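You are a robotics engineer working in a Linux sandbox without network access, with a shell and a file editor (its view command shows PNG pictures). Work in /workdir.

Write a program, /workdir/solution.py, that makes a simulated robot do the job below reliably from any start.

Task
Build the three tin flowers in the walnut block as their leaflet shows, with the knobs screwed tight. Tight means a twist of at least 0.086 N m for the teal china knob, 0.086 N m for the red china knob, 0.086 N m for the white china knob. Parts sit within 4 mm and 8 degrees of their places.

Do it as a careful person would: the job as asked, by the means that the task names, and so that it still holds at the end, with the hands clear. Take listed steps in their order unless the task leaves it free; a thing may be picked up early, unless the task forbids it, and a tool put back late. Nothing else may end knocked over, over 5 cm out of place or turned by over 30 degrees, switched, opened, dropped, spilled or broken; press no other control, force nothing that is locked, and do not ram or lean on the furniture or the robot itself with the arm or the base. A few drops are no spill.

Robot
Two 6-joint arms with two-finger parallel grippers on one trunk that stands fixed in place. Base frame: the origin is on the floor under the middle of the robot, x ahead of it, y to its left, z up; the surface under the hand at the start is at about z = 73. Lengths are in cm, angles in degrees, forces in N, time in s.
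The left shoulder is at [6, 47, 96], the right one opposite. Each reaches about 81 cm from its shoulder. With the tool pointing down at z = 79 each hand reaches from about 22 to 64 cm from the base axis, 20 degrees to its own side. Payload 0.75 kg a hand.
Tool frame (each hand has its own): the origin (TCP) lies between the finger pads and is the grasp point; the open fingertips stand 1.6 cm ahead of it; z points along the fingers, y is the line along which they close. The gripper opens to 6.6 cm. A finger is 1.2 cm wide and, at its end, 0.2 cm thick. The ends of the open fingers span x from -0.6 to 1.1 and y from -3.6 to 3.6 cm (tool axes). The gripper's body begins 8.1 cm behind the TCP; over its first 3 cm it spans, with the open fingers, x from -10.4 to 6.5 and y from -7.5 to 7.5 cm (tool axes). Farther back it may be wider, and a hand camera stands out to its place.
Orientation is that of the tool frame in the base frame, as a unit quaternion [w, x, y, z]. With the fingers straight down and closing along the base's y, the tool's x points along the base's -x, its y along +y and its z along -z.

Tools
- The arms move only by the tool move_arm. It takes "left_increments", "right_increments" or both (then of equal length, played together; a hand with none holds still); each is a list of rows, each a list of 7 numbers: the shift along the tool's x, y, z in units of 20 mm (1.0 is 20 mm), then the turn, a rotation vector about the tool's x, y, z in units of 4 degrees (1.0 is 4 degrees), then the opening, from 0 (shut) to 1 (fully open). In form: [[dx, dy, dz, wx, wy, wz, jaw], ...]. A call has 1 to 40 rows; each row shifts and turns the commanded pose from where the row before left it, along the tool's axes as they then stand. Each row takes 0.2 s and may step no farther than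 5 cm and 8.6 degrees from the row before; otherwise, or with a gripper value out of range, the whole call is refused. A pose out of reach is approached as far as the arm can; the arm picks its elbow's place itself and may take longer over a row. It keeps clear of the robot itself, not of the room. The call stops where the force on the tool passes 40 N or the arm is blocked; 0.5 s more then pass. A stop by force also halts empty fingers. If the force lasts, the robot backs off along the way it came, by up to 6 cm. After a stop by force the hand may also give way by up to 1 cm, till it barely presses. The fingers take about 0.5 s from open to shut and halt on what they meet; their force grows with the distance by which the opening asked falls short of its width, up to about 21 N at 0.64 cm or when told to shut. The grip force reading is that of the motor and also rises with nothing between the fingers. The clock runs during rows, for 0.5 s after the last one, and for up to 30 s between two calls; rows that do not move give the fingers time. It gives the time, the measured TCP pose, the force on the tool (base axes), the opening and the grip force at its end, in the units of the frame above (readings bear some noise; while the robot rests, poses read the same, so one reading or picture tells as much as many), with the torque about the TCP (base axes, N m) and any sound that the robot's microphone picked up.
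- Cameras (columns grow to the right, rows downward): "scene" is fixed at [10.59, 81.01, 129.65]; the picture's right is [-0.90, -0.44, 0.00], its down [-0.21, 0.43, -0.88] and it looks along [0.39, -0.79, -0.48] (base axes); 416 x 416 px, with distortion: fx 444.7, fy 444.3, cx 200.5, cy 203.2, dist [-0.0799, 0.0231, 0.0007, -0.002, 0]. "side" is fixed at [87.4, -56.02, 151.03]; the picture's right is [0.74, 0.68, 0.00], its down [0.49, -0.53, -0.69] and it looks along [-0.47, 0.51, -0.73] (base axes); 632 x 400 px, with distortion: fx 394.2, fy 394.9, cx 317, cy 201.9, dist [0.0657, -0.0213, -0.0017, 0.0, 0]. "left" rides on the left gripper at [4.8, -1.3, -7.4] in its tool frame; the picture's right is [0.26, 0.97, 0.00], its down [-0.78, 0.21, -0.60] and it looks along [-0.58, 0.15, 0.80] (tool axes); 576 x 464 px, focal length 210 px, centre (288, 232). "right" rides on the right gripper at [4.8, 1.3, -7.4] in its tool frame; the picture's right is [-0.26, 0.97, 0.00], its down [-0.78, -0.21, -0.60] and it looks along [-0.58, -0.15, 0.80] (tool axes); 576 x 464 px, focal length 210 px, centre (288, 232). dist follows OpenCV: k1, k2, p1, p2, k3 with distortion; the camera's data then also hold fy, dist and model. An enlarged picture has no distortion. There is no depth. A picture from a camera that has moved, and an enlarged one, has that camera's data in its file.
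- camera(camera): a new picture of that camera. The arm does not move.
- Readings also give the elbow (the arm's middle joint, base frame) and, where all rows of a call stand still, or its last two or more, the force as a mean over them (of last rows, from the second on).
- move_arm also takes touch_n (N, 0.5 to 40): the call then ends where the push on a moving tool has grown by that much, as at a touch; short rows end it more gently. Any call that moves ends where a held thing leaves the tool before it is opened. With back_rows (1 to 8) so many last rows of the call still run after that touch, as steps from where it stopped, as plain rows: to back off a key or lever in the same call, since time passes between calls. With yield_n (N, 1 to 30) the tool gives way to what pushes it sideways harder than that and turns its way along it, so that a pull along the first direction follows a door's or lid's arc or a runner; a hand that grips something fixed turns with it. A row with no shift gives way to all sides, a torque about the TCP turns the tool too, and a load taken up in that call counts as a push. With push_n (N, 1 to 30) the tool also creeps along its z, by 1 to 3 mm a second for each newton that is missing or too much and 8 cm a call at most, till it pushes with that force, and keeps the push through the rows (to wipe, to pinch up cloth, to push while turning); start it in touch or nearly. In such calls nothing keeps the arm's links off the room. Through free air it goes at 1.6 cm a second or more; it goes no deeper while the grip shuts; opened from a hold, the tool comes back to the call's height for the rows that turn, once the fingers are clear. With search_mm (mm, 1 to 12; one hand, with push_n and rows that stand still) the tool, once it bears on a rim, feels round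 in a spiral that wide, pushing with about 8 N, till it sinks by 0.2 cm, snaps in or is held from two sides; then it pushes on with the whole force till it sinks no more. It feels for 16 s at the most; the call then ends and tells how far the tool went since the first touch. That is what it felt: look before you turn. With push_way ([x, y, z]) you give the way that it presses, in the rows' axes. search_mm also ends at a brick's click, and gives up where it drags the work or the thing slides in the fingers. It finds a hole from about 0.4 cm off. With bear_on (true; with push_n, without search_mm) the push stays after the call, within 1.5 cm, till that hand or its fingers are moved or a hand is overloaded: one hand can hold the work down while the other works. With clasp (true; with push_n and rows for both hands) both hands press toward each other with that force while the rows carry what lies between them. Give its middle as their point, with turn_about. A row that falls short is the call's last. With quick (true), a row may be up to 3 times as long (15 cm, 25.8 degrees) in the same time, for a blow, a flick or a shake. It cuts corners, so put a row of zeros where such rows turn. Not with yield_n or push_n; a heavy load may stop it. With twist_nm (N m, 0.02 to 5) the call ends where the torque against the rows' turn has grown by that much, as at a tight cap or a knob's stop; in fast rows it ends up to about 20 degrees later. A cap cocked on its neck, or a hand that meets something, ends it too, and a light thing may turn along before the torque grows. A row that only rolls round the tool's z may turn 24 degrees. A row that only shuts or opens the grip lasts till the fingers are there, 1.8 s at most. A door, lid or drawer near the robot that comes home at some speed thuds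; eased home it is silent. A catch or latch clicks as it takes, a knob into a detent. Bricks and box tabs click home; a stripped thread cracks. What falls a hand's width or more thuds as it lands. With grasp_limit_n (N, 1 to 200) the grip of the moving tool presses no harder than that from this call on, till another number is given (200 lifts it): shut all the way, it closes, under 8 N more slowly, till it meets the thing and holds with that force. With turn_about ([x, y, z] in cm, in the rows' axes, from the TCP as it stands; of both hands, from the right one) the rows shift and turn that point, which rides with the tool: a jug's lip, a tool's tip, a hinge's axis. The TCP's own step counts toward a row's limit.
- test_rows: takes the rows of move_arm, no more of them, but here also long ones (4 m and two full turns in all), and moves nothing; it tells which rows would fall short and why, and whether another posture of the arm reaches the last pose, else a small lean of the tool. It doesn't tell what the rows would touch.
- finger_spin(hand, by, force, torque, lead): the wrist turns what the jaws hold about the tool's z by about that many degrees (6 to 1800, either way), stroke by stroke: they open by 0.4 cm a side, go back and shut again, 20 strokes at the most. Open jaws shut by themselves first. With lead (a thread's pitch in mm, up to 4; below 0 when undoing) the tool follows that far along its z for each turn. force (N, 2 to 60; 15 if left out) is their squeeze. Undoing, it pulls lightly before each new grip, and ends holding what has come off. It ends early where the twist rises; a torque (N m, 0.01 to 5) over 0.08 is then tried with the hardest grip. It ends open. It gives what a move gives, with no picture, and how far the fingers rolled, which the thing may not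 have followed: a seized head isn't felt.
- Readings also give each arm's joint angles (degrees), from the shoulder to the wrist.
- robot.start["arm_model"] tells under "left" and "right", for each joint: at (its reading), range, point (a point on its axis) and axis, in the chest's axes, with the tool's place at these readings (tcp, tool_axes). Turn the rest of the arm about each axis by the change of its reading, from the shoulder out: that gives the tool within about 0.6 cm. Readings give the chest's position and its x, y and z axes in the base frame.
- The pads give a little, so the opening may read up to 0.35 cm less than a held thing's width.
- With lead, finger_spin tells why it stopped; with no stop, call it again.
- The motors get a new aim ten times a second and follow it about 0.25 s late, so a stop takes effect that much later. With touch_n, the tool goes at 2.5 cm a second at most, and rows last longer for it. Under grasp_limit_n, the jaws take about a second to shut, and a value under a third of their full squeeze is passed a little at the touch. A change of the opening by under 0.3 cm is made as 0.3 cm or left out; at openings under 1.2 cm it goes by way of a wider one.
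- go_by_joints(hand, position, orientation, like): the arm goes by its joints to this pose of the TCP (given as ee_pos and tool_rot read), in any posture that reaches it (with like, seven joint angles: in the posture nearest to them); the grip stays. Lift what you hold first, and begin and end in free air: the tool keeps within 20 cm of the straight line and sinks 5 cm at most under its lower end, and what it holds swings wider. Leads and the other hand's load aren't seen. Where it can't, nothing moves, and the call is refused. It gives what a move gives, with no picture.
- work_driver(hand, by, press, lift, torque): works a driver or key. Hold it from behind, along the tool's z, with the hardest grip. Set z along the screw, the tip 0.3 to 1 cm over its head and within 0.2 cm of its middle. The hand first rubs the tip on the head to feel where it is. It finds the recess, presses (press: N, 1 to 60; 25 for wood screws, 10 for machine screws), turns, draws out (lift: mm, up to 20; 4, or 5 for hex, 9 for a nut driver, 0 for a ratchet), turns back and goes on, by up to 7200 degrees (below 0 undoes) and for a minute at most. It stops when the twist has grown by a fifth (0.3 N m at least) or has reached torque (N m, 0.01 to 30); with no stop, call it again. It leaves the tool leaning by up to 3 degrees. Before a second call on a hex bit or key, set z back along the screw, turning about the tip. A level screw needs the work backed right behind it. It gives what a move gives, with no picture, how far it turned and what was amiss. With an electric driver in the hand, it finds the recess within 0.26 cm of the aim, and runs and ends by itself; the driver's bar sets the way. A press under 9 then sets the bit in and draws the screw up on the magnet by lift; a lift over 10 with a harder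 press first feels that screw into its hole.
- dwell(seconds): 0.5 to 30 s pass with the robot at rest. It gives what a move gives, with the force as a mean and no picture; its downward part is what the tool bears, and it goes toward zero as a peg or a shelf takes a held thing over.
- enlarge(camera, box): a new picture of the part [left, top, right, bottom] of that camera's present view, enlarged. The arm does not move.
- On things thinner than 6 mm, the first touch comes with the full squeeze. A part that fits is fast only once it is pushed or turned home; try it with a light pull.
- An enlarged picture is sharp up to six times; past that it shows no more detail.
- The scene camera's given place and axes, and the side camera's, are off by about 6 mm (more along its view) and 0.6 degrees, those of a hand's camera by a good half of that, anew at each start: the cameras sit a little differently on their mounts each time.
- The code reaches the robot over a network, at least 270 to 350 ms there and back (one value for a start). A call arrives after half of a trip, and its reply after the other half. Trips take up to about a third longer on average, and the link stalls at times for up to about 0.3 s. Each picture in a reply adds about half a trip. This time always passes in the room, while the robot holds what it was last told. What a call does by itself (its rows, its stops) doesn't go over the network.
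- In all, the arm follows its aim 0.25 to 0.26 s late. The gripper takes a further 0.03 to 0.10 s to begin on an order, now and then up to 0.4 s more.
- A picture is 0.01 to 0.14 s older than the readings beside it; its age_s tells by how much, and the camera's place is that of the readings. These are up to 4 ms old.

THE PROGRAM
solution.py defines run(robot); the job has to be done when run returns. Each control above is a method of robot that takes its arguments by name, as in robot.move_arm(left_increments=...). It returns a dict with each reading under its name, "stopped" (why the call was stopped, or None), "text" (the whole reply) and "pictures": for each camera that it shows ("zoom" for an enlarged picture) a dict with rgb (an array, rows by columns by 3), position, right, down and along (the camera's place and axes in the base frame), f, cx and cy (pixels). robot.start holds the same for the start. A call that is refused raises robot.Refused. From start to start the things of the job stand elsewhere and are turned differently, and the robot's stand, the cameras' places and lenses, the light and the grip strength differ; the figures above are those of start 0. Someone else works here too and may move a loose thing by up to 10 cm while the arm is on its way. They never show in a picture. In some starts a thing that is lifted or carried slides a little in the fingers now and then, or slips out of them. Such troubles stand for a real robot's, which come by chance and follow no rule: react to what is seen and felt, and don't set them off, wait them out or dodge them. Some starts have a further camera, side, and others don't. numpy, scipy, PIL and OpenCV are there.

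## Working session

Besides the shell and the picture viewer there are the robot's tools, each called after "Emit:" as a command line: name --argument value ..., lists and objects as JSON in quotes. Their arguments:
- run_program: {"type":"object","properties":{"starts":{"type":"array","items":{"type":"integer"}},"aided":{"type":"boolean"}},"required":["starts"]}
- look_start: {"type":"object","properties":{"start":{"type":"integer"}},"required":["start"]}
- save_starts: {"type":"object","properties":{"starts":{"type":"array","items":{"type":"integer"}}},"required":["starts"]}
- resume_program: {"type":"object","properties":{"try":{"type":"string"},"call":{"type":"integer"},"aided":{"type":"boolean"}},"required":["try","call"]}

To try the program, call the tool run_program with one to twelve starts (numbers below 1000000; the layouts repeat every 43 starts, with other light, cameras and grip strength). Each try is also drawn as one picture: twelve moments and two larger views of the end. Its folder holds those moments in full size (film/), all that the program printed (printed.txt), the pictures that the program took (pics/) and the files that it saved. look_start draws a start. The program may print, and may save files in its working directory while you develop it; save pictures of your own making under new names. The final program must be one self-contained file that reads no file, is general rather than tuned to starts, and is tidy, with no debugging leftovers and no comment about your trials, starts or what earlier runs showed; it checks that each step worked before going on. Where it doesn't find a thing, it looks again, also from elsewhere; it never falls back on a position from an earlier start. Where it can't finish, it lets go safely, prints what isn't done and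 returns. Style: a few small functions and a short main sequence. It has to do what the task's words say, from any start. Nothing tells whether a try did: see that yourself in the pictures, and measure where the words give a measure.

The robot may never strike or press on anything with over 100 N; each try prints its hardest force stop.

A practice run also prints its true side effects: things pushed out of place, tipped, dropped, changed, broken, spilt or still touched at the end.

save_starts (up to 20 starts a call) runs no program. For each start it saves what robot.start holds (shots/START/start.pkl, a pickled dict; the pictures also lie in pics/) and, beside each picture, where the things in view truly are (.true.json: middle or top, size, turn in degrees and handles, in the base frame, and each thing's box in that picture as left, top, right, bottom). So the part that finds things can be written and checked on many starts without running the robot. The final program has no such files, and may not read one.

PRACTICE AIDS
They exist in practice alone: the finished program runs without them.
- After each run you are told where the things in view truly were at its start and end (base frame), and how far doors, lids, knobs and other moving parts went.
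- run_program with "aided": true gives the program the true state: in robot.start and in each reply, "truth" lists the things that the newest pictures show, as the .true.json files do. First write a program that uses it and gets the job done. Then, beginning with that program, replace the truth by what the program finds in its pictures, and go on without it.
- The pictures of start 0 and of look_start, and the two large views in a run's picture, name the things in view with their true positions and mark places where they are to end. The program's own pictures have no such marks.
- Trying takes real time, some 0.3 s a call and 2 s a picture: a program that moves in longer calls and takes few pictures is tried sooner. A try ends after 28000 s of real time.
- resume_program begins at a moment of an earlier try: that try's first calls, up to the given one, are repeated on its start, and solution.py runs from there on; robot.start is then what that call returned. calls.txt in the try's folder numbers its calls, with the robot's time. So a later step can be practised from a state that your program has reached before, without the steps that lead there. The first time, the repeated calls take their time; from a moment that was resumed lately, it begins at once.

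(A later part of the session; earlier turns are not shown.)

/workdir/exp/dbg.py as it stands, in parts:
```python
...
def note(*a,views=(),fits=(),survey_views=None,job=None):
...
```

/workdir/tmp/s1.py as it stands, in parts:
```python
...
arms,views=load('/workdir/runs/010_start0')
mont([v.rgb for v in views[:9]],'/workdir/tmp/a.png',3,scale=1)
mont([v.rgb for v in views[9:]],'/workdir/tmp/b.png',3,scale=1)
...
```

Emit:
run_program --starts '[39,34,40,41,42,544,540,541,542,543,532,535]' --aided false

```text
start 39: the program ran to its end; ended at 5262 s after 2793 calls; force stops 1, the hardest at 40 N; side effects: none; picture: runs/050_start39/film.png
truly, at the start (base frame, cm): walnut block middle [39.9, -10.5, 76.1], turned -89.0 degrees; middle stem middle [47.8, 20.7, 79.7], turned -89.0 degrees; leaf sleeve middle [50.2, -3.4, 75.3], turned -91.0 degrees; short green spindle middle [38.0, 23.2, 75.8], turned -112.0 degrees; copper tart tin middle [49.9, -29.1, 74.8], turned 27.0 degrees; dark pinion middle [27.9, -10.2, 74.8], turned -134.0 degrees; tall stem middle [48.0, 14.2, 81.3], turned -89.0 degrees; leaf sleeve middle [32.0, 16.6, 75.3], turned 174.0 degrees; long green spindle middle [44.5, 21.8, 77.4], turned -7.0 degrees; silver tart tin middle [29.9, -38.0, 74.8], turned 3.0 degrees; dark pinion middle [39.3, -28.0, 74.8], turned 68.0 degrees; short stem middle [48.1, 7.7, 78.1], turned -89.0 degrees; leaf sleeve middle [43.9, 7.6, 75.3], turned 112.0 degrees; brass tart tin middle [28.0, -47.3, 74.8], turned 179.0 degrees; dark pinion middle [28.0, -21.2, 74.8], turned -54.0 degrees; teal china knob middle [48.0, -16.8, 75.3], turned 67.0 degrees
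truly, at the end (base frame, cm): walnut block middle [33.3, -2.8, 76.1], turned -90.0 degrees; middle stem middle [33.3, 4.5, 81.3], turned -90.0 degrees; leaf sleeve middle [33.3, -9.9, 80.1], turned -48.0 degrees; short green spindle middle [33.2, 4.4, 82.8], turned -132.0 degrees; copper tart tin middle [33.3, 4.5, 85.0], turned 66.0 degrees; dark pinion middle [27.6, -10.2, 74.8], turned -133.0 degrees; tall stem middle [33.3, -2.8, 82.9], turned -90.0 degrees; leaf sleeve middle [33.2, 4.5, 80.1], turned -60.0 degrees; long green spindle middle [33.3, -2.8, 84.4], turned 46.0 degrees; silver tart tin middle [33.3, -2.7, 88.2], turned 97.0 degrees; dark pinion middle [33.3, -9.9, 82.0], turned 44.0 degrees; short stem middle [33.3, -10.0, 79.7], turned -180.0 degrees; leaf sleeve middle [33.3, -2.7, 80.1], turned 76.0 degrees; brass tart tin middle [33.3, -10.0, 81.8], turned 134.0 degrees; dark pinion middle [33.3, 4.5, 85.2], turned 156.0 degrees; teal china knob middle [48.0, -16.8, 75.3], turned 67.0 degrees
Trouble: no arm gets there without touching something
Trouble: no arm gets there without touching something
Trouble: no arm gets there without touching something
Trouble: no arm gets there without touching something
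Trouble: no arm gets there without touching something
Trouble: no arm gets there without touching something
Trouble: no arm gets there without touching something
Trouble: no arm gets there without touching something
Trouble: no arm gets there without touching something
Trouble: no arm gets there without touching something
Trouble: no arm gets there without touching something
Trouble: no arm gets there without touching something
Trouble: no arm gets there without touching something
Stopped, because a step failed again and again. Not done: tall flower's pinion, white knob, teal knob, red knob

start 34: the program ran to its end; ended at 2360 s after 983 calls; force stops 0; side effects: none; picture: runs/050_start34/film.png
truly, at the start (base frame, cm): walnut block middle [47.3, -15.7, 76.1], turned -88.0 degrees; middle stem middle [55.0, 15.5, 79.7], turned -88.0 degrees; leaf sleeve middle [31.9, -1.6, 75.3], turned -81.0 degrees; short green spindle middle [48.2, -0.8, 75.8], turned 151.0 degrees; copper tart tin middle [57.3, -39.4, 74.8], turned 95.0 degrees; dark pinion middle [59.3, -15.4, 74.8], turned -40.0 degrees; tall stem middle [55.2, 9.0, 81.3], turned -88.0 degrees; leaf sleeve middle [62.0, 21.2, 73.8], turned -53.0 degrees; long green spindle middle [45.3, 16.9, 77.4], turned -5.0 degrees; silver tart tin middle [47.5, -35.0, 74.8], turned 108.0 degrees; dark pinion middle [59.4, -50.4, 74.8], turned 28.0 degrees; short stem middle [55.3, 2.5, 78.1], turned -88.0 degrees; leaf sleeve middle [32.2, -9.6, 75.3], turned 120.0 degrees; brass tart tin middle [49.4, -48.2, 74.8], turned 12.0 degrees; dark pinion middle [36.5, -21.4, 74.8], turned 167.0 degrees; teal china knob middle [29.6, -24.7, 75.3], turned 49.0 degrees
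truly, at the end (base frame, cm): walnut block middle [33.7, -2.5, 76.1], turned -89.0 degrees; middle stem middle [33.5, 4.7, 81.3], turned -88.0 degrees; leaf sleeve middle [33.5, 4.7, 80.1], turned 118.0 degrees; short green spindle middle [33.5, 4.6, 82.8], turned 159.0 degrees; copper tart tin middle [33.5, 4.6, 85.0], turned 1.0 degrees; dark pinion middle [33.6, -2.5, 88.4], turned 59.0 degrees; tall stem middle [33.7, -2.5, 82.9], turned -87.0 degrees; leaf sleeve middle [33.6, -2.5, 80.1], turned -110.0 degrees; long green spindle middle [33.6, -2.5, 84.4], turned -84.0 degrees; silver tart tin middle [33.6, -2.5, 88.2], turned -180.0 degrees; dark pinion middle [33.9, -9.7, 82.0], turned 3.0 degrees; short stem middle [33.8, -9.7, 79.7], turned -176.0 degrees; leaf sleeve middle [33.9, -9.7, 80.1], turned 117.0 degrees; brass tart tin middle [33.8, -9.7, 81.8], turned 3.0 degrees; dark pinion middle [33.5, 4.6, 85.2], turned -178.0 degrees; teal china knob middle [33.5, 4.7, 86.9], turned 99.0 degrees

start 40: the program ran to its end; ended at 4964 s after 2370 calls; force stops 0; side effects: none; picture: runs/050_start40/film.png
truly, at the start (base frame, cm): walnut block middle [42.3, -4.0, 76.1], turned 125.0 degrees; middle stem middle [61.0, 26.0, 79.7], turned -90.0 degrees; leaf sleeve middle [39.7, 22.4, 75.3], turned -108.0 degrees; short green spindle middle [60.9, 3.4, 75.8], turned 70.0 degrees; copper tart tin middle [44.1, -22.5, 74.8], turned 98.0 degrees; dark pinion middle [45.4, -36.5, 74.8], turned -106.0 degrees; tall stem middle [61.0, 19.5, 81.3], turned -90.0 degrees; leaf sleeve middle [42.5, 34.1, 73.8], turned -162.0 degrees; long green spindle middle [34.5, 15.4, 77.4], turned -158.0 degrees; silver tart tin middle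 [53.0, -45.3, 73.6], turned 6.0 degrees; dark pinion middle [59.1, -8.4, 74.8], turned 147.0 degrees; short stem middle [61.0, 13.0, 78.1], turned -90.0 degrees; leaf sleeve middle [34.1, 29.2, 75.3], turned -91.0 degrees; brass tart tin middle [52.4, -28.7, 74.8], turned -159.0 degrees; dark pinion middle [66.5, -32.4, 74.2], turned -73.0 degrees; teal china knob middle [39.0, -30.3, 75.3], turned -136.0 degrees
truly, at the end (base frame, cm): walnut block middle [39.2, -2.8, 76.1], turned 94.0 degrees; middle stem middle [39.7, -10.0, 81.3], turned -89.0 degrees; leaf sleeve middle [38.8, 4.4, 80.1], turned -57.0 degrees; short green spindle middle [39.6, -10.0, 82.8], turned 63.0 degrees; copper tart tin middle [39.6, -9.9, 85.0], turned 91.0 degrees; dark pinion middle [38.8, 4.4, 82.0], turned 32.0 degrees; tall stem middle [39.2, -2.8, 82.9], turned -175.0 degrees; leaf sleeve middle [39.2, -2.8, 80.1], turned 72.0 degrees; long green spindle middle [39.2, -2.8, 84.4], turned 117.0 degrees; silver tart tin middle [39.2, -2.8, 88.2], turned 92.0 degrees; dark pinion middle [39.6, -9.9, 85.2], turned 122.0 degrees; short stem middle [38.8, 4.4, 79.7], turned -176.0 degrees; leaf sleeve middle [39.6, -10.0, 80.1], turned -58.0 degrees; brass tart tin middle [38.8, 4.4, 81.8], turned -117.0 degrees; dark pinion middle [39.2, -2.8, 88.4], turned -85.0 degrees; teal china knob middle [39.7, -10.0, 86.9], turned -150.0 degrees
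Trouble: the middle flower's leaf sleeve cannot be brought into a good grasp
Trouble: the middle flower's leaf sleeve cannot be brought into a good grasp
Trouble: the hand does not get to its place
Trouble: the middle flower's leaf sleeve cannot be brought into a good grasp
Trouble: the middle flower's leaf sleeve cannot be brought into a good grasp
Trouble: the fingers did not close on the part as they should
Trouble: the white knob does not go on

start 41: the program ran to its end; ended at 2230 s after 855 calls; force stops 0; side effects: none; picture: runs/050_start41/film.png
truly, at the start (base frame, cm): walnut block middle [42.5, 0.0, 76.1], turned -90.0 degrees; middle stem middle [51.0, 31.0, 79.7], turned -90.0 degrees; leaf sleeve middle [30.8, 34.5, 75.3], turned 31.0 degrees; short green spindle middle [59.4, 35.2, 74.6], turned -173.0 degrees; copper tart tin middle [52.0, -10.4, 74.8], turned 69.0 degrees; dark pinion middle [25.7, 0.4, 74.8], turned -12.0 degrees; tall stem middle [51.0, 24.5, 81.3], turned -90.0 degrees; leaf sleeve middle [29.8, 20.7, 75.3], turned -152.0 degrees; long green spindle middle [50.6, 2.4, 77.4], turned -59.0 degrees; silver tart tin middle [26.5, -8.5, 74.8], turned 166.0 degrees; dark pinion middle [24.6, -39.6, 73.6], turned -124.0 degrees; short stem middle [51.0, 18.0, 78.1], turned -90.0 degrees; leaf sleeve middle [29.5, 5.0, 75.3], turned -7.0 degrees; brass tart tin middle [26.6, -18.8, 74.8], turned -88.0 degrees; dark pinion middle [40.4, -29.2, 74.8], turned -111.0 degrees; teal china knob middle [36.5, -40.5, 74.1], turned -70.0 degrees
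truly, at the end (base frame, cm): walnut block middle [32.4, -2.8, 76.1], turned -90.0 degrees; middle stem middle [32.4, 4.4, 81.3], turned -88.0 degrees; leaf sleeve middle [32.4, -2.8, 80.1], turned 72.0 degrees; short green spindle middle [32.4, 4.4, 82.8], turned 105.0 degrees; copper tart tin middle [32.4, 4.4, 85.0], turned 62.0 degrees; dark pinion middle [32.4, 4.4, 85.2], turned -26.0 degrees; tall stem middle [32.4, -2.8, 82.9], turned -92.0 degrees; leaf sleeve middle [32.5, -10.0, 80.1], turned -60.0 degrees; long green spindle middle [32.4, -2.8, 84.4], turned -88.0 degrees; silver tart tin middle [32.5, -2.8, 88.2], turned 150.0 degrees; dark pinion middle [32.5, -2.8, 88.4], turned -89.0 degrees; short stem middle [32.5, -10.0, 79.7], turned 177.0 degrees; leaf sleeve middle [32.4, 4.4, 80.1], turned -61.0 degrees; brass tart tin middle [32.5, -10.0, 81.8], turned -89.0 degrees; dark pinion middle [32.5, -10.0, 82.0], turned 91.0 degrees; teal china knob middle [32.4, 4.4, 86.9], turned -108.0 degrees

start 42: the program ran to its end; ended at 2316 s after 945 calls; force stops 0; side effects: none; picture: runs/050_start42/film.png
truly, at the start (base frame, cm): walnut block middle [42.5, 5.0, 76.1], turned -90.0 degrees; middle stem middle [51.0, 36.0, 79.7], turned -90.0 degrees; leaf sleeve middle [47.3, 31.5, 75.3], turned 110.0 degrees; short green spindle middle [39.8, 32.3, 75.8], turned 158.0 degrees; copper tart tin middle [52.6, -0.8, 74.8], turned 70.0 degrees; dark pinion middle [24.9, -12.8, 74.8], turned -25.0 degrees; tall stem middle [51.0, 29.5, 81.3], turned -90.0 degrees; leaf sleeve middle [39.8, 41.7, 75.3], turned -161.0 degrees; long green spindle middle [50.2, 10.0, 77.4], turned 167.0 degrees; silver tart tin middle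 [39.6, -20.5, 74.8], turned -135.0 degrees; dark pinion middle [46.4, -11.8, 74.8], turned -87.0 degrees; short stem middle [51.0, 23.0, 78.1], turned -90.0 degrees; leaf sleeve middle [41.4, 21.6, 75.3], turned 86.0 degrees; brass tart tin middle [57.1, -24.2, 74.2], turned -177.0 degrees; dark pinion middle [58.1, -30.4, 73.6], turned 26.0 degrees; teal china knob middle [27.8, -3.0, 75.3], turned -124.0 degrees
truly, at the end (base frame, cm): walnut block middle [33.2, -2.6, 76.1], turned -91.0 degrees; middle stem middle [33.3, 4.6, 81.3], turned -91.0 degrees; leaf sleeve middle [33.3, -2.6, 80.1], turned 70.0 degrees; short green spindle middle [33.3, 4.6, 82.8], turned 105.0 degrees; copper tart tin middle [33.3, 4.6, 85.0], turned 31.0 degrees; dark pinion middle [33.3, 4.6, 85.2], turned -149.0 degrees; tall stem middle [33.2, -2.6, 82.9], turned 176.0 degrees; leaf sleeve middle [33.2, -9.8, 80.1], turned -63.0 degrees; long green spindle middle [33.2, -2.6, 84.4], turned 131.0 degrees; silver tart tin middle [33.2, -2.6, 88.2], turned 180.0 degrees; dark pinion middle [33.2, -9.8, 82.0], turned -94.0 degrees; short stem middle [33.2, -9.8, 79.7], turned 177.0 degrees; leaf sleeve middle [33.3, 4.6, 80.1], turned 116.0 degrees; brass tart tin middle [33.2, -9.8, 81.8], turned 176.0 degrees; dark pinion middle [33.2, -2.6, 88.4], turned 60.0 degrees; teal china knob middle [33.3, 4.6, 86.9], turned -169.0 degrees
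Trouble: the teal knob is not where it was

start 544: the program ran to its end; ended at 4015 s after 2230 calls; force stops 0; side effects: none; picture: runs/050_start544/film.png
truly, at the start (base frame, cm): walnut block middle [42.5, -15.0, 76.1], turned -90.0 degrees; middle stem middle [51.0, 16.0, 79.7], turned -90.0 degrees; leaf sleeve middle [26.7, 7.9, 75.3], turned -90.0 degrees; short green spindle middle [31.8, -1.6, 75.8], turned 133.0 degrees; copper tart tin middle [46.3, -36.6, 74.8], turned -90.0 degrees; dark pinion middle [32.0, -18.1, 74.8], turned 129.0 degrees; tall stem middle [51.0, 9.5, 81.3], turned -90.0 degrees; leaf sleeve middle [43.8, 1.5, 75.3], turned 59.0 degrees; long green spindle middle [51.2, -4.0, 77.4], turned -153.0 degrees; silver tart tin middle [52.7, -23.5, 74.8], turned 137.0 degrees; dark pinion middle [24.8, -25.8, 74.8], turned -15.0 degrees; short stem middle [51.0, 3.0, 78.1], turned -90.0 degrees; leaf sleeve middle [29.4, 16.0, 75.3], turned 156.0 degrees; brass tart tin middle [33.9, -51.8, 74.8], turned -101.0 degrees; dark pinion middle [48.1, -57.9, 73.6], turned 16.0 degrees; teal china knob middle [32.6, -41.1, 75.3], turned -122.0 degrees
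truly, at the end (base frame, cm): walnut block middle [32.8, -3.3, 76.1], turned -90.0 degrees; middle stem middle [32.8, 4.0, 81.3], turned 0.0 degrees; leaf sleeve middle [34.5, 19.4, 75.3], turned -74.0 degrees; short green spindle middle [39.1, -39.2, 75.8], turned 84.0 degrees; copper tart tin middle [45.7, -34.4, 74.8], turned -89.0 degrees; dark pinion middle [30.6, -25.0, 74.8], turned 127.0 degrees; tall stem middle [32.7, -10.4, 82.9], turned 180.0 degrees; leaf sleeve middle [39.6, -60.5, 74.1], turned 45.0 degrees; long green spindle middle [50.1, -1.7, 77.4], turned -152.0 degrees; silver tart tin middle [51.9, -21.2, 74.8], turned 138.0 degrees; dark pinion middle [24.1, -23.9, 74.8], turned -14.0 degrees; short stem middle [49.8, 5.3, 78.1], turned -89.0 degrees; leaf sleeve middle [28.0, 17.9, 75.3], turned 157.0 degrees; brass tart tin middle [33.6, -49.8, 74.8], turned -100.0 degrees; dark pinion middle [48.1, -57.9, 73.6], turned 16.0 degrees; teal china knob middle [32.1, -39.1, 75.3], turned -121.0 degrees
Trouble: the short stem is not where it was
Trouble: no arm gets there without touching something
Trouble: the tall stem is not where it was
Trouble: the tall stem is not in sight
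Trouble: the tall stem is not in sight
Trouble: the fingers did not close on the part as they should
Trouble: the tall stem is not in sight
Trouble: the tall stem is not in sight
Trouble: the hand does not get to its place
Stopped, because a step failed again and again. Not done: tall stem, short flower's leaf sleeve, middle flower's leaf sleeve, tall flower's leaf sleeve, middle flower's spindle, tall flower's spindle, brass tin, copper tin, silver tin, short flower's pinion, middle flower's pinion, tall flower's pinion, white knob, teal knob, red knob

start 540: the program ran to its end; ended at 2605 s after 1149 calls; force stops 0; side effects: none; picture: runs/050_start540/film.png
truly, at the start (base frame, cm): walnut block middle [46.6, -0.7, 76.1], turned -89.0 degrees; middle stem middle [54.6, 30.5, 79.7], turned -89.0 degrees; leaf sleeve middle [57.7, 9.5, 75.3], turned 112.0 degrees; short green spindle middle [28.0, 32.0, 75.8], turned 44.0 degrees; copper tart tin middle [31.5, -38.5, 74.5], turned 9.0 degrees; dark pinion middle [30.2, -0.2, 74.8], turned 43.0 degrees; tall stem middle [54.7, 24.0, 81.3], turned -89.0 degrees; leaf sleeve middle [38.6, 30.6, 75.3], turned -134.0 degrees; long green spindle middle [58.7, 25.5, 77.4], turned -100.0 degrees; silver tart tin middle [33.1, -7.7, 74.8], turned -82.0 degrees; dark pinion middle [37.9, -14.7, 74.8], turned -86.0 degrees; short stem middle [54.8, 17.5, 78.1], turned -89.0 degrees; leaf sleeve middle [31.5, 19.5, 75.3], turned -53.0 degrees; brass tart tin middle [49.1, -27.4, 74.8], turned 31.0 degrees; dark pinion middle [59.6, -34.2, 74.8], turned -64.0 degrees; teal china knob middle [44.5, -20.2, 75.3], turned 71.0 degrees
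truly, at the end (base frame, cm): walnut block middle [33.5, -2.2, 76.1], turned -88.0 degrees; middle stem middle [33.3, 5.0, 81.3], turned -88.0 degrees; leaf sleeve middle [33.5, -2.2, 80.1], turned 75.0 degrees; short green spindle middle [33.3, 5.0, 82.8], turned 11.0 degrees; copper tart tin middle [33.3, 5.0, 85.0], turned -150.0 degrees; dark pinion middle [33.3, 5.0, 85.2], turned 60.0 degrees; tall stem middle [33.5, -2.2, 82.9], turned -87.0 degrees; leaf sleeve middle [33.8, -9.4, 80.1], turned -59.0 degrees; long green spindle middle [33.5, -2.2, 84.4], turned 178.0 degrees; silver tart tin middle [33.5, -2.2, 88.2], turned -85.0 degrees; dark pinion middle [33.7, -9.4, 82.0], turned -91.0 degrees; short stem middle [33.7, -9.4, 79.7], turned 179.0 degrees; leaf sleeve middle [33.3, 5.0, 80.1], turned -64.0 degrees; brass tart tin middle [33.7, -9.4, 81.8], turned 150.0 degrees; dark pinion middle [33.5, -2.2, 88.4], turned -25.0 degrees; teal china knob middle [33.3, 5.0, 86.9], turned 142.0 degrees
Trouble: stopped in row 7 (right hand): the held thing left the tool; the commanded pose is now the measured one
Trouble: the short flower's leaf sleeve slides in the fingers

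start 541: the program ran to its end; ended at 2015 s after 838 calls; force stops 0; side effects: none; picture: runs/050_start541/film.png
truly, at the start (base frame, cm): walnut block middle [47.5, 0.0, 76.1], turned -90.0 degrees; middle stem middle [56.0, 31.0, 79.7], turned -90.0 degrees; leaf sleeve middle [32.4, 19.3, 75.3], turned 91.0 degrees; short green spindle middle [60.2, 10.4, 75.8], turned 11.0 degrees; copper tart tin middle [57.4, -10.1, 74.8], turned 169.0 degrees; dark pinion middle [55.1, -23.3, 74.8], turned -61.0 degrees; tall stem middle [56.0, 24.5, 81.3], turned -90.0 degrees; leaf sleeve middle [29.7, 32.0, 75.3], turned 119.0 degrees; long green spindle middle [35.5, 6.3, 77.4], turned -124.0 degrees; silver tart tin middle [36.2, -17.2, 74.8], turned 87.0 degrees; dark pinion middle [40.8, -28.1, 74.8], turned -109.0 degrees; short stem middle [56.0, 18.0, 78.1], turned -90.0 degrees; leaf sleeve middle [53.6, 36.7, 75.3], turned 115.0 degrees; brass tart tin middle [54.2, -35.3, 74.8], turned 93.0 degrees; dark pinion middle [36.0, -8.5, 74.8], turned 109.0 degrees; teal china knob middle [46.1, -40.2, 74.1], turned 1.0 degrees
truly, at the end (base frame, cm): walnut block middle [34.2, -2.7, 76.1], turned -90.0 degrees; middle stem middle [34.2, 4.4, 81.3], turned -90.0 degrees; leaf sleeve middle [34.2, 4.4, 80.1], turned 119.0 degrees; short green spindle middle [34.2, 4.4, 82.8], turned 10.0 degrees; copper tart tin middle [34.2, 4.4, 85.0], turned 154.0 degrees; dark pinion middle [34.1, -9.9, 82.0], turned -60.0 degrees; tall stem middle [34.2, -2.7, 82.9], turned -178.0 degrees; leaf sleeve middle [34.1, -2.8, 80.1], turned -108.0 degrees; long green spindle middle [34.2, -2.8, 84.4], turned 13.0 degrees; silver tart tin middle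 [34.1, -2.8, 88.2], turned 92.0 degrees; dark pinion middle [34.2, 4.4, 85.2], turned -176.0 degrees; short stem middle [34.2, -9.9, 79.7], turned -179.0 degrees; leaf sleeve middle [34.1, -9.9, 80.1], turned 120.0 degrees; brass tart tin middle [34.1, -9.9, 81.8], turned 120.0 degrees; dark pinion middle [34.1, -2.8, 88.4], turned 92.0 degrees; teal china knob middle [34.2, 4.4, 86.9], turned -85.0 degrees

start 542: the program ran to its end; ended at 2412 s after 1036 calls; force stops 0; side effects: none; picture: runs/050_start542/film.png
truly, at the start (base frame, cm): walnut block middle [41.9, -10.2, 76.1], turned -26.0 degrees; middle stem middle [56.0, 21.0, 79.7], turned -90.0 degrees; leaf sleeve middle [39.7, 24.7, 75.3], turned -49.0 degrees; short green spindle middle [35.0, 1.6, 75.8], turned -77.0 degrees; copper tart tin middle [59.4, -43.7, 74.8], turned 57.0 degrees; dark pinion middle [33.7, -40.7, 74.8], turned -171.0 degrees; tall stem middle [56.0, 14.5, 81.3], turned -90.0 degrees; leaf sleeve middle [52.4, 10.3, 75.3], turned 85.0 degrees; long green spindle middle [58.7, -8.0, 77.4], turned 174.0 degrees; silver tart tin middle [39.7, -28.9, 74.8], turned -99.0 degrees; dark pinion middle [40.2, -36.8, 74.8], turned -102.0 degrees; short stem middle [56.0, 8.0, 78.1], turned -90.0 degrees; leaf sleeve middle [32.6, 26.9, 75.3], turned -37.0 degrees; brass tart tin middle [49.8, -36.4, 74.8], turned 94.0 degrees; dark pinion middle [46.1, -46.8, 74.8], turned 66.0 degrees; teal china knob middle [48.6, -24.4, 75.3], turned -19.0 degrees
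truly, at the end (base frame, cm): walnut block middle [33.9, -3.5, 76.1], turned -87.0 degrees; middle stem middle [33.6, 3.7, 81.3], turned -87.0 degrees; leaf sleeve middle [34.3, -10.7, 80.1], turned 123.0 degrees; short green spindle middle [33.6, 3.7, 82.8], turned -44.0 degrees; copper tart tin middle [33.6, 3.7, 85.0], turned -90.0 degrees; dark pinion middle [33.9, -3.5, 88.4], turned -173.0 degrees; tall stem middle [34.0, -3.5, 82.9], turned -87.0 degrees; leaf sleeve middle [33.9, -3.5, 80.1], turned 73.0 degrees; long green spindle middle [34.0, -3.4, 84.4], turned 131.0 degrees; silver tart tin middle [33.9, -3.5, 88.2], turned -144.0 degrees; dark pinion middle [33.6, 3.7, 85.2], turned -29.0 degrees; short stem middle [34.2, -10.7, 79.7], turned -177.0 degrees; leaf sleeve middle [33.6, 3.7, 80.1], turned -62.0 degrees; brass tart tin middle [34.3, -10.7, 81.8], turned 122.0 degrees; dark pinion middle [34.3, -10.7, 82.0], turned -176.0 degrees; teal china knob middle [33.6, 3.7, 86.9], turned -33.0 degrees
Trouble: the middle flower's leaf sleeve is not where it was

start 543: the program ran to its end; ended at 2246 s after 943 calls; force stops 0; side effects: none; picture: runs/050_start543/film.png
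truly, at the start (base frame, cm): walnut block middle [52.5, -5.0, 76.1], turned -90.0 degrees; middle stem middle [61.0, 26.0, 79.7], turned -90.0 degrees; leaf sleeve middle [39.5, 3.4, 75.3], turned -18.0 degrees; short green spindle middle [64.1, 31.8, 75.8], turned -117.0 degrees; copper tart tin middle [51.5, -21.7, 74.8], turned -29.0 degrees; dark pinion middle [44.2, -12.8, 74.8], turned 107.0 degrees; tall stem middle [61.0, 19.5, 81.3], turned -90.0 degrees; leaf sleeve middle [44.0, 26.4, 75.3], turned 41.0 degrees; long green spindle middle [33.9, 17.6, 77.4], turned -81.0 degrees; silver tart tin middle [63.7, -12.3, 74.8], turned 1.0 degrees; dark pinion middle [34.9, -9.0, 74.8], turned 120.0 degrees; short stem middle [61.0, 13.0, 78.1], turned -90.0 degrees; leaf sleeve middle [41.9, 14.6, 75.3], turned -165.0 degrees; brass tart tin middle [40.9, -23.2, 74.8], turned 32.0 degrees; dark pinion middle [49.9, -34.6, 74.8], turned 151.0 degrees; teal china knob middle [37.5, -37.5, 75.3], turned 113.0 degrees
truly, at the end (base frame, cm): walnut block middle [39.5, -3.2, 76.1], turned -92.0 degrees; middle stem middle [39.7, 4.0, 81.3], turned 178.0 degrees; leaf sleeve middle [39.7, 4.0, 80.1], turned 114.0 degrees; short green spindle middle [39.7, 4.0, 82.8], turned -160.0 degrees; copper tart tin middle [39.7, 4.0, 85.0], turned -92.0 degrees; dark pinion middle [39.5, -3.2, 88.4], turned 90.0 degrees; tall stem middle [39.5, -3.2, 82.9], turned -90.0 degrees; leaf sleeve middle [39.3, -10.3, 80.1], turned 117.0 degrees; long green spindle middle [39.5, -3.2, 84.4], turned -134.0 degrees; silver tart tin middle [39.5, -3.2, 88.2], turned 1.0 degrees; dark pinion middle [39.7, 4.0, 85.2], turned -2.0 degrees; short stem middle [39.3, -10.4, 79.7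], turned -179.0 degrees; leaf sleeve middle [39.5, -3.2, 80.1], turned -108.0 degrees; brass tart tin middle [39.3, -10.3, 81.8], turned 28.0 degrees; dark pinion middle [39.3, -10.3, 82.0], turned -64.0 degrees; teal china knob middle [39.7, 4.0, 86.9], turned -135.0 degrees

start 532: the program ran to its end; ended at 2056 s after 849 calls; force stops 0; side effects: none; picture: runs/050_start532/film.png
truly, at the start (base frame, cm): walnut block middle [47.5, 0.0, 76.1], turned -90.0 degrees; middle stem middle [56.0, 31.0, 79.7], turned -90.0 degrees; leaf sleeve middle [34.2, 9.1, 75.3], turned 80.0 degrees; short green spindle middle [52.3, 34.2, 75.8], turned 140.0 degrees; copper tart tin middle [55.3, -29.0, 74.8], turned 13.0 degrees; dark pinion middle [51.2, -36.9, 74.8], turned -151.0 degrees; tall stem middle [56.0, 24.5, 81.3], turned -90.0 degrees; leaf sleeve middle [49.7, 23.1, 75.3], turned -83.0 degrees; long green spindle middle [37.5, 27.0, 77.4], turned 90.0 degrees; silver tart tin middle [37.6, -28.9, 74.8], turned 102.0 degrees; dark pinion middle [40.1, -17.4, 74.8], turned 47.0 degrees; short stem middle [56.0, 18.0, 78.1], turned -90.0 degrees; leaf sleeve middle [32.4, 34.1, 75.3], turned 79.0 degrees; brass tart tin middle [34.0, -40.1, 73.6], turned -151.0 degrees; dark pinion middle [38.1, -3.6, 74.8], turned 64.0 degrees; teal china knob middle [52.3, -21.0, 75.3], turned -99.0 degrees
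truly, at the end (base frame, cm): walnut block middle [34.4, -3.1, 76.1], turned -90.0 degrees; middle stem middle [34.4, 4.1, 81.3], turned 178.0 degrees; leaf sleeve middle [34.4, -3.0, 80.1], turned 72.0 degrees; short green spindle middle [34.4, 4.1, 82.8], turned 83.0 degrees; copper tart tin middle [34.4, 4.1, 85.0], turned 87.0 degrees; dark pinion middle [34.4, -10.2, 82.0], turned 146.0 degrees; tall stem middle [34.4, -3.1, 82.9], turned -87.0 degrees; leaf sleeve middle [34.4, 4.1, 80.1], turned 113.0 degrees; long green spindle middle [34.4, -3.0, 84.4], turned 18.0 degrees; silver tart tin middle [34.4, -3.0, 88.2], turned 122.0 degrees; dark pinion middle [34.4, 4.1, 85.2], turned -94.0 degrees; short stem middle [34.4, -10.3, 79.7], turned -176.0 degrees; leaf sleeve middle [34.4, -10.3, 80.1], turned 117.0 degrees; brass tart tin middle [34.4, -10.2, 81.8], turned -34.0 degrees; dark pinion middle [34.4, -3.0, 88.4], turned -177.0 degrees; teal china knob middle [34.4, 4.1, 86.9], turned -154.0 degrees

start 535: the program ran to its end; ended at 2123 s after 868 calls; force stops 0; side effects: none; picture: runs/050_start535/film.png
truly, at the start (base frame, cm): walnut block middle [53.8, -3.0, 76.1], turned -106.0 degrees; middle stem middle [56.0, 31.0, 79.7], turned -90.0 degrees; leaf sleeve middle [39.6, 5.2, 75.3], turned -115.0 degrees; short green spindle middle [52.6, 25.1, 75.8], turned -148.0 degrees; copper tart tin middle [46.9, -43.5, 73.6], turned -135.0 degrees; dark pinion middle [56.9, -35.7, 74.8], turned 14.0 degrees; tall stem middle [56.0, 24.5, 81.3], turned -90.0 degrees; leaf sleeve middle [30.7, 14.4, 75.3], turned 87.0 degrees; long green spindle middle [57.6, 36.3, 77.4], turned -106.0 degrees; silver tart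 tin middle [50.0, -24.5, 74.8], turned -123.0 degrees; dark pinion middle [42.2, -1.1, 74.8], turned -7.0 degrees; short stem middle [56.0, 18.0, 78.1], turned -90.0 degrees; leaf sleeve middle [31.6, 34.1, 75.3], turned -18.0 degrees; brass tart tin middle [33.6, -7.7, 74.8], turned 164.0 degrees; dark pinion middle [29.8, -27.0, 74.8], turned 83.0 degrees; teal china knob middle [35.8, -20.8, 75.3], turned -95.0 degrees
truly, at the end (base frame, cm): walnut block middle [34.6, -2.9, 76.1], turned -92.0 degrees; middle stem middle [34.8, 4.3, 81.3], turned -95.0 degrees; leaf sleeve middle [34.4, -10.0, 80.1], turned -62.0 degrees; short green spindle middle [34.8, 4.4, 82.8], turned -120.0 degrees; copper tart tin middle [34.8, 4.4, 85.0], turned 149.0 degrees; dark pinion middle [34.8, 4.4, 85.2], turned 0.0 degrees; tall stem middle [34.6, -2.8, 82.9], turned -93.0 degrees; leaf sleeve middle [34.8, 4.4, 80.1], turned -66.0 degrees; long green spindle middle [34.6, -2.8, 84.4], turned -152.0 degrees; silver tart tin middle [34.6, -2.8, 88.2], turned -64.0 degrees; dark pinion middle [34.6, -2.8, 88.4], turned -34.0 degrees; short stem middle [34.4, -10.0, 79.7], turned 178.0 degrees; leaf sleeve middle [34.6, -2.8, 80.1], turned 69.0 degrees; brass tart tin middle [34.4, -10.0, 81.8], turned 117.0 degrees; dark pinion middle [34.4, -10.0, 82.0], turned 27.0 degrees; teal china knob middle [34.8, 4.3, 86.9], turned -129.0 degrees
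```

```bash
cd /workdir && cat src/e_calib.py src/d_view.py
```

```text
# ---------------------------------------------------------------- calibration on the edges of mat and table

def borders(layout):
    """Points along the edges of the mat (first half) and of the table, and their outward directions.

    A layout holds the mat's x, y and turn, the table's turn against it, and the table's sides."""
    ways = np.repeat([[1, 0, 0], [0, 1, 0], [-1, 0, 0], [0, -1, 0]], 50, axis=0)
    share = np.tile(np.linspace(0.01, 0.99, 50), 4)
    points, outward = [], []
    for sides, z, yaw in ((MAT_SIDES, 0, layout[2]), (layout[4:], TABLE_Z, layout[2] + layout[3])):
        out, before, after = (np.repeat(np.roll(sides, shift), 50) for shift in (0, 1, -1))
        along = share * (before + after) - before
        pose = frame([*layout[:2], MAT_LEVEL + z], yawed(yaw))
        points.append(apply(pose, ways * out[:, None] + np.cross(UP, ways) * along[:, None]))
        outward.append(ways @ pose[:3, :3].T)
    return np.concatenate(points), np.concatenate(outward)


def match_borders(view, layout, reach):
    """Search across the expected edges; gives the matched points' numbers, and the lines they are seen on."""
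    points, ways = borders(layout)
    pixels = view.project(points)
    numbers = np.flatnonzero(view.shows(pixels) & ((points - view.pose[:3, 3]) @ view.pose[:3, 2] > 5)
                             & ((np.arange(len(points)) < len(points) / 2) | (reach < 12)))
    points, ways, pixels = points[numbers], ways[numbers], pixels[numbers]
    normals = unit(view.project(points + np.cross(UP, ways) * 0.01) - pixels)[:, ::-1] * [1, -1]
    normals *= np.sign(np.sum(normals * (view.project(points + ways * 0.01) - pixels), 1))[:, None]
    steps = np.arange(-reach - 8, reach + 8.1, 0.5)
    lines = pixels[:, None] + normals[:, None] * steps[:, None]
    rgb = ndimage.gaussian_filter1d(sample(view.rgb.astype(np.float32), lines), 1.5, axis=1)
    colour, seen = colour_of(rgb) - view.arm.cast, view.shows(lines)
    mat, table = is_mat(colour) & seen, is_table(colour) & seen
    on_mat = (numbers < 200)[:, None]
    inner, outer = np.where(on_mat, mat, table), np.where(on_mat, table, seen & ~table & ~mat)
    fits = np.roll(inner, 5, 1) & np.roll(inner, 12, 1) & np.roll(outer, -15, 1) & (np.abs(steps) <= reach)
    change = np.gradient(rgb, axis=1)
    strength = np.where(on_mat, -change[..., 2], length(change))
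    best, rows = (strength * fits).argmax(1).clip(1, len(steps) - 2), np.arange(len(numbers))
    before, top, after = (strength[rows, best + shift] for shift in (-1, 0, 1))
    found = fits[rows, best] & (top > 1.5) & (top >= np.maximum(before, after))
    offsets = steps[best] + 0.25 * (before - after) / (before - 2 * top + after - 1e-9)
    return numbers[found], normals[found], (np.sum(pixels * normals, 1) + offsets)[found]


def calibrate(arms, views):
    """Fit each arm's joint offsets, base and camera mount, and the mat's place, to the pictures."""
    per_arm = [1, 0.4, 0.5, 3, 3, 3] + [0.2] * 3 + [0.4] * 2 + [0.35] * 3 + [0.25] * 3
    prior = np.r_[np.zeros(34), 44, -2, 0, 0, TABLE_SIDES]
    spread = np.r_[per_arm, per_arm, 6, 8, 1.5, 1, 0.7, 0.7, 0.7, 0.7]

    def adopt(values):
        for arm, own in zip(arms, values[:34].reshape(2, 17)):
            arm.offsets, arm.mount = own[:6], frame(own[11:14], turn(own[14:]))
            arm.base = frame(arm.shoulder + own[6:9], turn([*own[9:11], 0])) @ frame(-arm.shoulder)
            mine = [view for view in views if view.arm is arm]
            for view, tool in zip(mine, arm.tool(np.array([view.joints for view in mine]))):
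                view.pose = tool @ view.in_tool @ arm.mount

    def residuals(values):
        adopt(values)
        points = borders(values[34:])[0]
        return np.concatenate([np.sum(view.project(points[numbers]) * normals, 1) - places
                               for view, (numbers, normals, places) in zip(views, matches)])

    values = prior
    adopt(values)
    for reach in (70, 50, 30, 16, 10, 5, 3):
        matches = [match_borders(view, values[34:], reach) for view in views]
        values = refine(residuals, values, prior, spread, reach / 6, rounds=2)
        errors = residuals(values)
        for view in views:
            view.place()
    if len(errors) < 300 or np.median(np.abs(errors)) > 0.6:
        raise Trouble("the hand cameras could not be calibrated on the mat")
    mat = frame([*values[34:36], MAT_LEVEL], yawed(values[36]))
    for arm in arms:
        arm.base = inverse(mat) @ arm.base
    for view in views:
        view.place()


# ---------------------------------------------------------------- pictures

def colour_of(rgb):
    """The hue, as log ratios of blue and of red to green (alike in light and shade), and the log brightness."""
    return np.log(np.maximum(rgb, 0) + 4) @ np.float32([[0, 1, 0], [-1, -1, 1], [1, 0, 0]])


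def is_mat(colour):
    return (length(colour[..., :2]) < 0.07) & (colour[..., 2] > -1.1)


def is_table(colour):
    return (length(colour[..., :2] - TABLE_HUE) < 0.09) & (colour[..., 2] > -1.2)


@lru_cache(8)
def tones_of(view):
    return cv2.GaussianBlur(np.log(view.rgb.astype(np.float32) + 25), (0, 0), 0.9)


def mat_colour(pictures):
    """The mat is the bluest large thing in sight; its colour gives a camera's cast and brightness."""
    rgb = np.concatenate([cv2.resize(picture, None, fx=0.25, fy=0.25, interpolation=cv2.INTER_AREA).reshape(-1, 3)
                          for picture in pictures]).astype(float)
    colours = colour_of(rgb[rgb.min(1) > 80])
    blueness = colours[:, 0] - colours[:, 1]
    centre = np.median(colours[blueness > np.percentile(blueness, 92)], 0)
    for _ in range(5):
        centre = np.median(colours[length((colours - centre)[:, :2]) < 0.04], 0)
    return centre.astype(np.float32)


class View:
    """A picture from a hand camera, with the state of the arm when it was taken."""

    def __init__(self, arm, picture):
        self.arm, self.joints, self.width, self.rgb = arm, arm.joints, arm.width, picture["rgb"]
        self.focal, self.centre = picture["f"], np.array([picture["cx"], picture["cy"]]) - 0.5
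        self.size = np.array(self.rgb.shape[1::-1])
        axes = Rotation.from_matrix(np.transpose([picture[name] for name in ("right", "down", "along")])).as_matrix()
        self.in_tool = inverse(arm.forward(arm.joints)) @ frame(picture["position"], axes)
        self.place()

    def place(self):
        """Work out the true poses with the arm's present calibration, and mask the fingers."""
        self.tool = self.arm.tool(self.joints)
        self.pose = self.tool @ self.in_tool @ self.arm.mount
        self.fingers = cv2.dilate(self.cover(fingers_at(self.tool, self.width)), np.ones((9, 9)))

    def project(self, points):
        local = (points - self.pose[:3, 3]) @ self.pose[:3, :3]
        return local[..., :2] / np.maximum(local[..., 2:], 0.5) * self.focal + self.centre

    def cover(self, solids):
        """Mask of the pixels that these solids cover."""
        mask = np.zeros(self.rgb.shape[:2], np.uint8)
        for shape, pose in solids:
            for corners in np.clip(self.project(apply(pose, shape.faces)), -3e4, 3e4):
                cv2.fillConvexPoly(mask, (corners * 16).astype(np.int32), 1, shift=4)
        return mask

    def takes_in(self, pixels):
        return np.all((pixels > 1) & (pixels < self.size - 2), -1)

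    def shows(self, pixels):
        return self.takes_in(pixels) & (sample(self.fingers, pixels, cv2.INTER_NEAREST) == 0)

    @cached_property
    def paints(self):
        """For each pixel one bit a paint that it may show, and a last bit for the bare mat or table."""
        colour = colour_of(cv2.GaussianBlur(self.rgb.astype(np.float32), (0, 0), 0.7)) - self.arm.cast
        colour[self.rgb.min(2) > 232] = GLARE
        polar = heading_of(colour) % 360, length(colour[..., :2]), colour[..., 2]
        masks = [np.all([(low < value) & (value < high) for value, (low, high) in zip(polar, ranges)], 0)
                 for ranges in PAINTS.values()]
        bare = [length(colour[..., :2] - TABLE_HUE * share) < 0.06 for share in (0, 0.35, 0.7, 1.05)]
        masks.append(np.any(bare, 0) & (colour[..., 2] > -0.9))
        return sum(mask.astype(np.uint16) << bit for bit, mask in enumerate(masks))

    def votes(self, paint):
        """A picture that is 1 for this paint, -1 for bare ground, a little under 0 for other things."""
        mine, bare = (self.paints >> bit & 1 > 0 for bit in (list(PAINTS).index(paint), len(PAINTS)))
        return np.where(bare, -1, np.where(mine, 1, -0.3)).astype(np.float32) * (self.fingers == 0)


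def snap(arm):
    arm.whole = View(arm, arm.robot.camera(camera=arm.side)["pictures"][arm.side])
    return arm.whole


def zoom(arm, points, margin=1.0):
    """An enlarged picture that takes in these points, but for any deep inside the hand, and so many cm around them."""
    whole, in_hand = arm.whole, apply(inverse(arm.pose), points)
    local = apply(inverse(whole.in_tool @ arm.mount), in_hand[in_hand[:, 2] >= min(-1.5, np.median(in_hand[:, 2]))])
    depths = np.maximum(local[:, 2:], 2)
    low = np.min((local[:, :2] - margin) / depths, 0) * whole.focal + whole.centre
    high = np.max((local[:, :2] + margin) / depths, 0) * whole.focal + whole.centre
    half = whole.size / 2 * np.clip(np.max((high - low) / whole.size), 1 / 6, 0.9)
    middle = np.clip((low + high) / 2, half, whole.size - half)
    window = [int(edge) for edge in np.r_[middle - half, middle + half].round()]
    return View(arm, arm.robot.enlarge(camera=arm.side, box=window)["pictures"]["zoom"])


def sample(image, pixels, how=cv2.INTER_LINEAR):
    if not pixels.size:
        return np.zeros(pixels.shape[:-1] + image.shape[2:], image.dtype)
    places = np.clip(pixels, -9, 3e4).astype(np.float32).reshape(len(pixels), -1, 2)
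    values = cv2.remap(image, places, None, how, borderMode=cv2.BORDER_REPLICATE)
    return values.reshape(pixels.shape[:-1] + image.shape[2:])


def refine(residuals, values, prior, spread, noise, rounds=3):
    """Robust least squares, with each value held near its prior by its spread."""
    values = np.array(values, float)
    for _ in range(rounds):
        errors = residuals(values) / noise
        slopes = np.array([(residuals(values + step) / noise - errors) * 1e3 for step in np.diag(spread) * 1e-3])
        start, change = (values - prior) / spread, np.zeros(len(values))
        for _ in range(4):
            weighted = slopes / (1 + (errors + change @ slopes) ** 2 / 4)
            change = -np.linalg.solve(weighted @ slopes.T + np.eye(len(values)), weighted @ errors + start)
        values += change * spread
    return values
```

View /workdir/runs/050_start544/film.png

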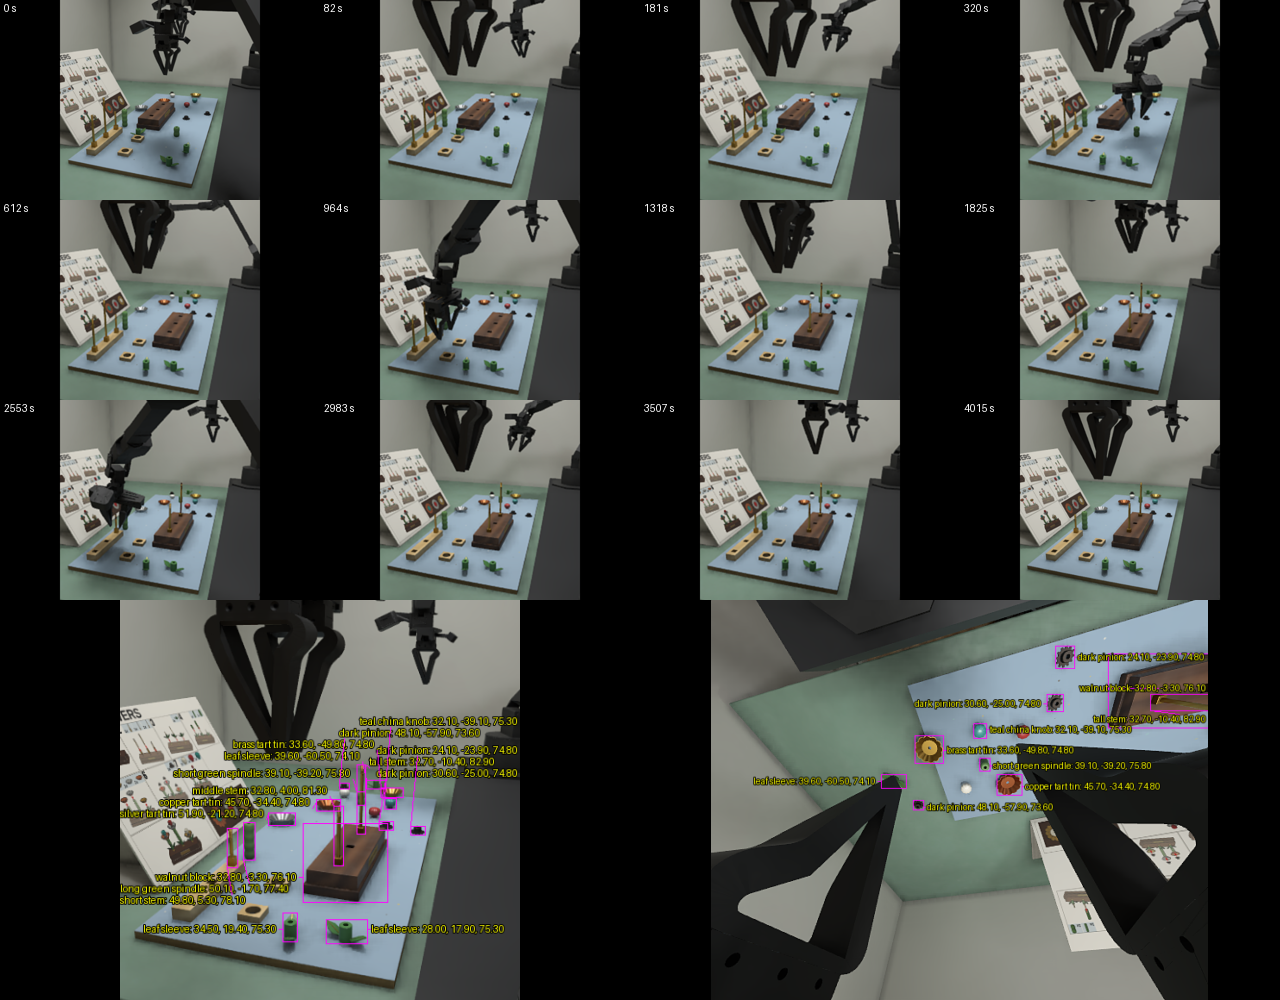

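```bash
cd /workdir && export OMP_NUM_THREADS=1 && python3 - <<'E'
import cv2,glob,numpy as np
ims=[]
for s in (34,40,41,42,540,541,542,543,532,535):
    i=cv2.imread(sorted(glob.glob(f'runs/050_start{s}/film/*.png'))[-1]);h,w=i.shape[:2]
    i=i[int(h*.25):int(h*.92),max(0,w//2-110):w//2+150]
    i=cv2.resize(i,(390,400),interpolation=cv2.INTER_CUBIC);cv2.putText(i,str(s),(5,25),0,.9,(0,255,255),2);ims.append(i)
ims+=[ims[0]*0]*2
cv2.imwrite('tmp/a.png',np.vstack([np.hstack(ims[k:k+4]) for k in (0,4,8)]))
E
md5sum solution.py runs/050_start535/solution.py tmp/solution_049.py; grep -c "note(\|pickle\|truth\|open(" solution.py; cat runs/050_start{34,40,41,42,540,541,542,543,532,535}/printed.txt | grep -c "Not done"
```

```text
cbdc5b7c5945a7c2ec10ed3c0017095b  solution.py
cbdc5b7c5945a7c2ec10ed3c0017095b  runs/050_start535/solution.py
cbdc5b7c5945a7c2ec10ed3c0017095b  tmp/solution_049.py
0
0
```

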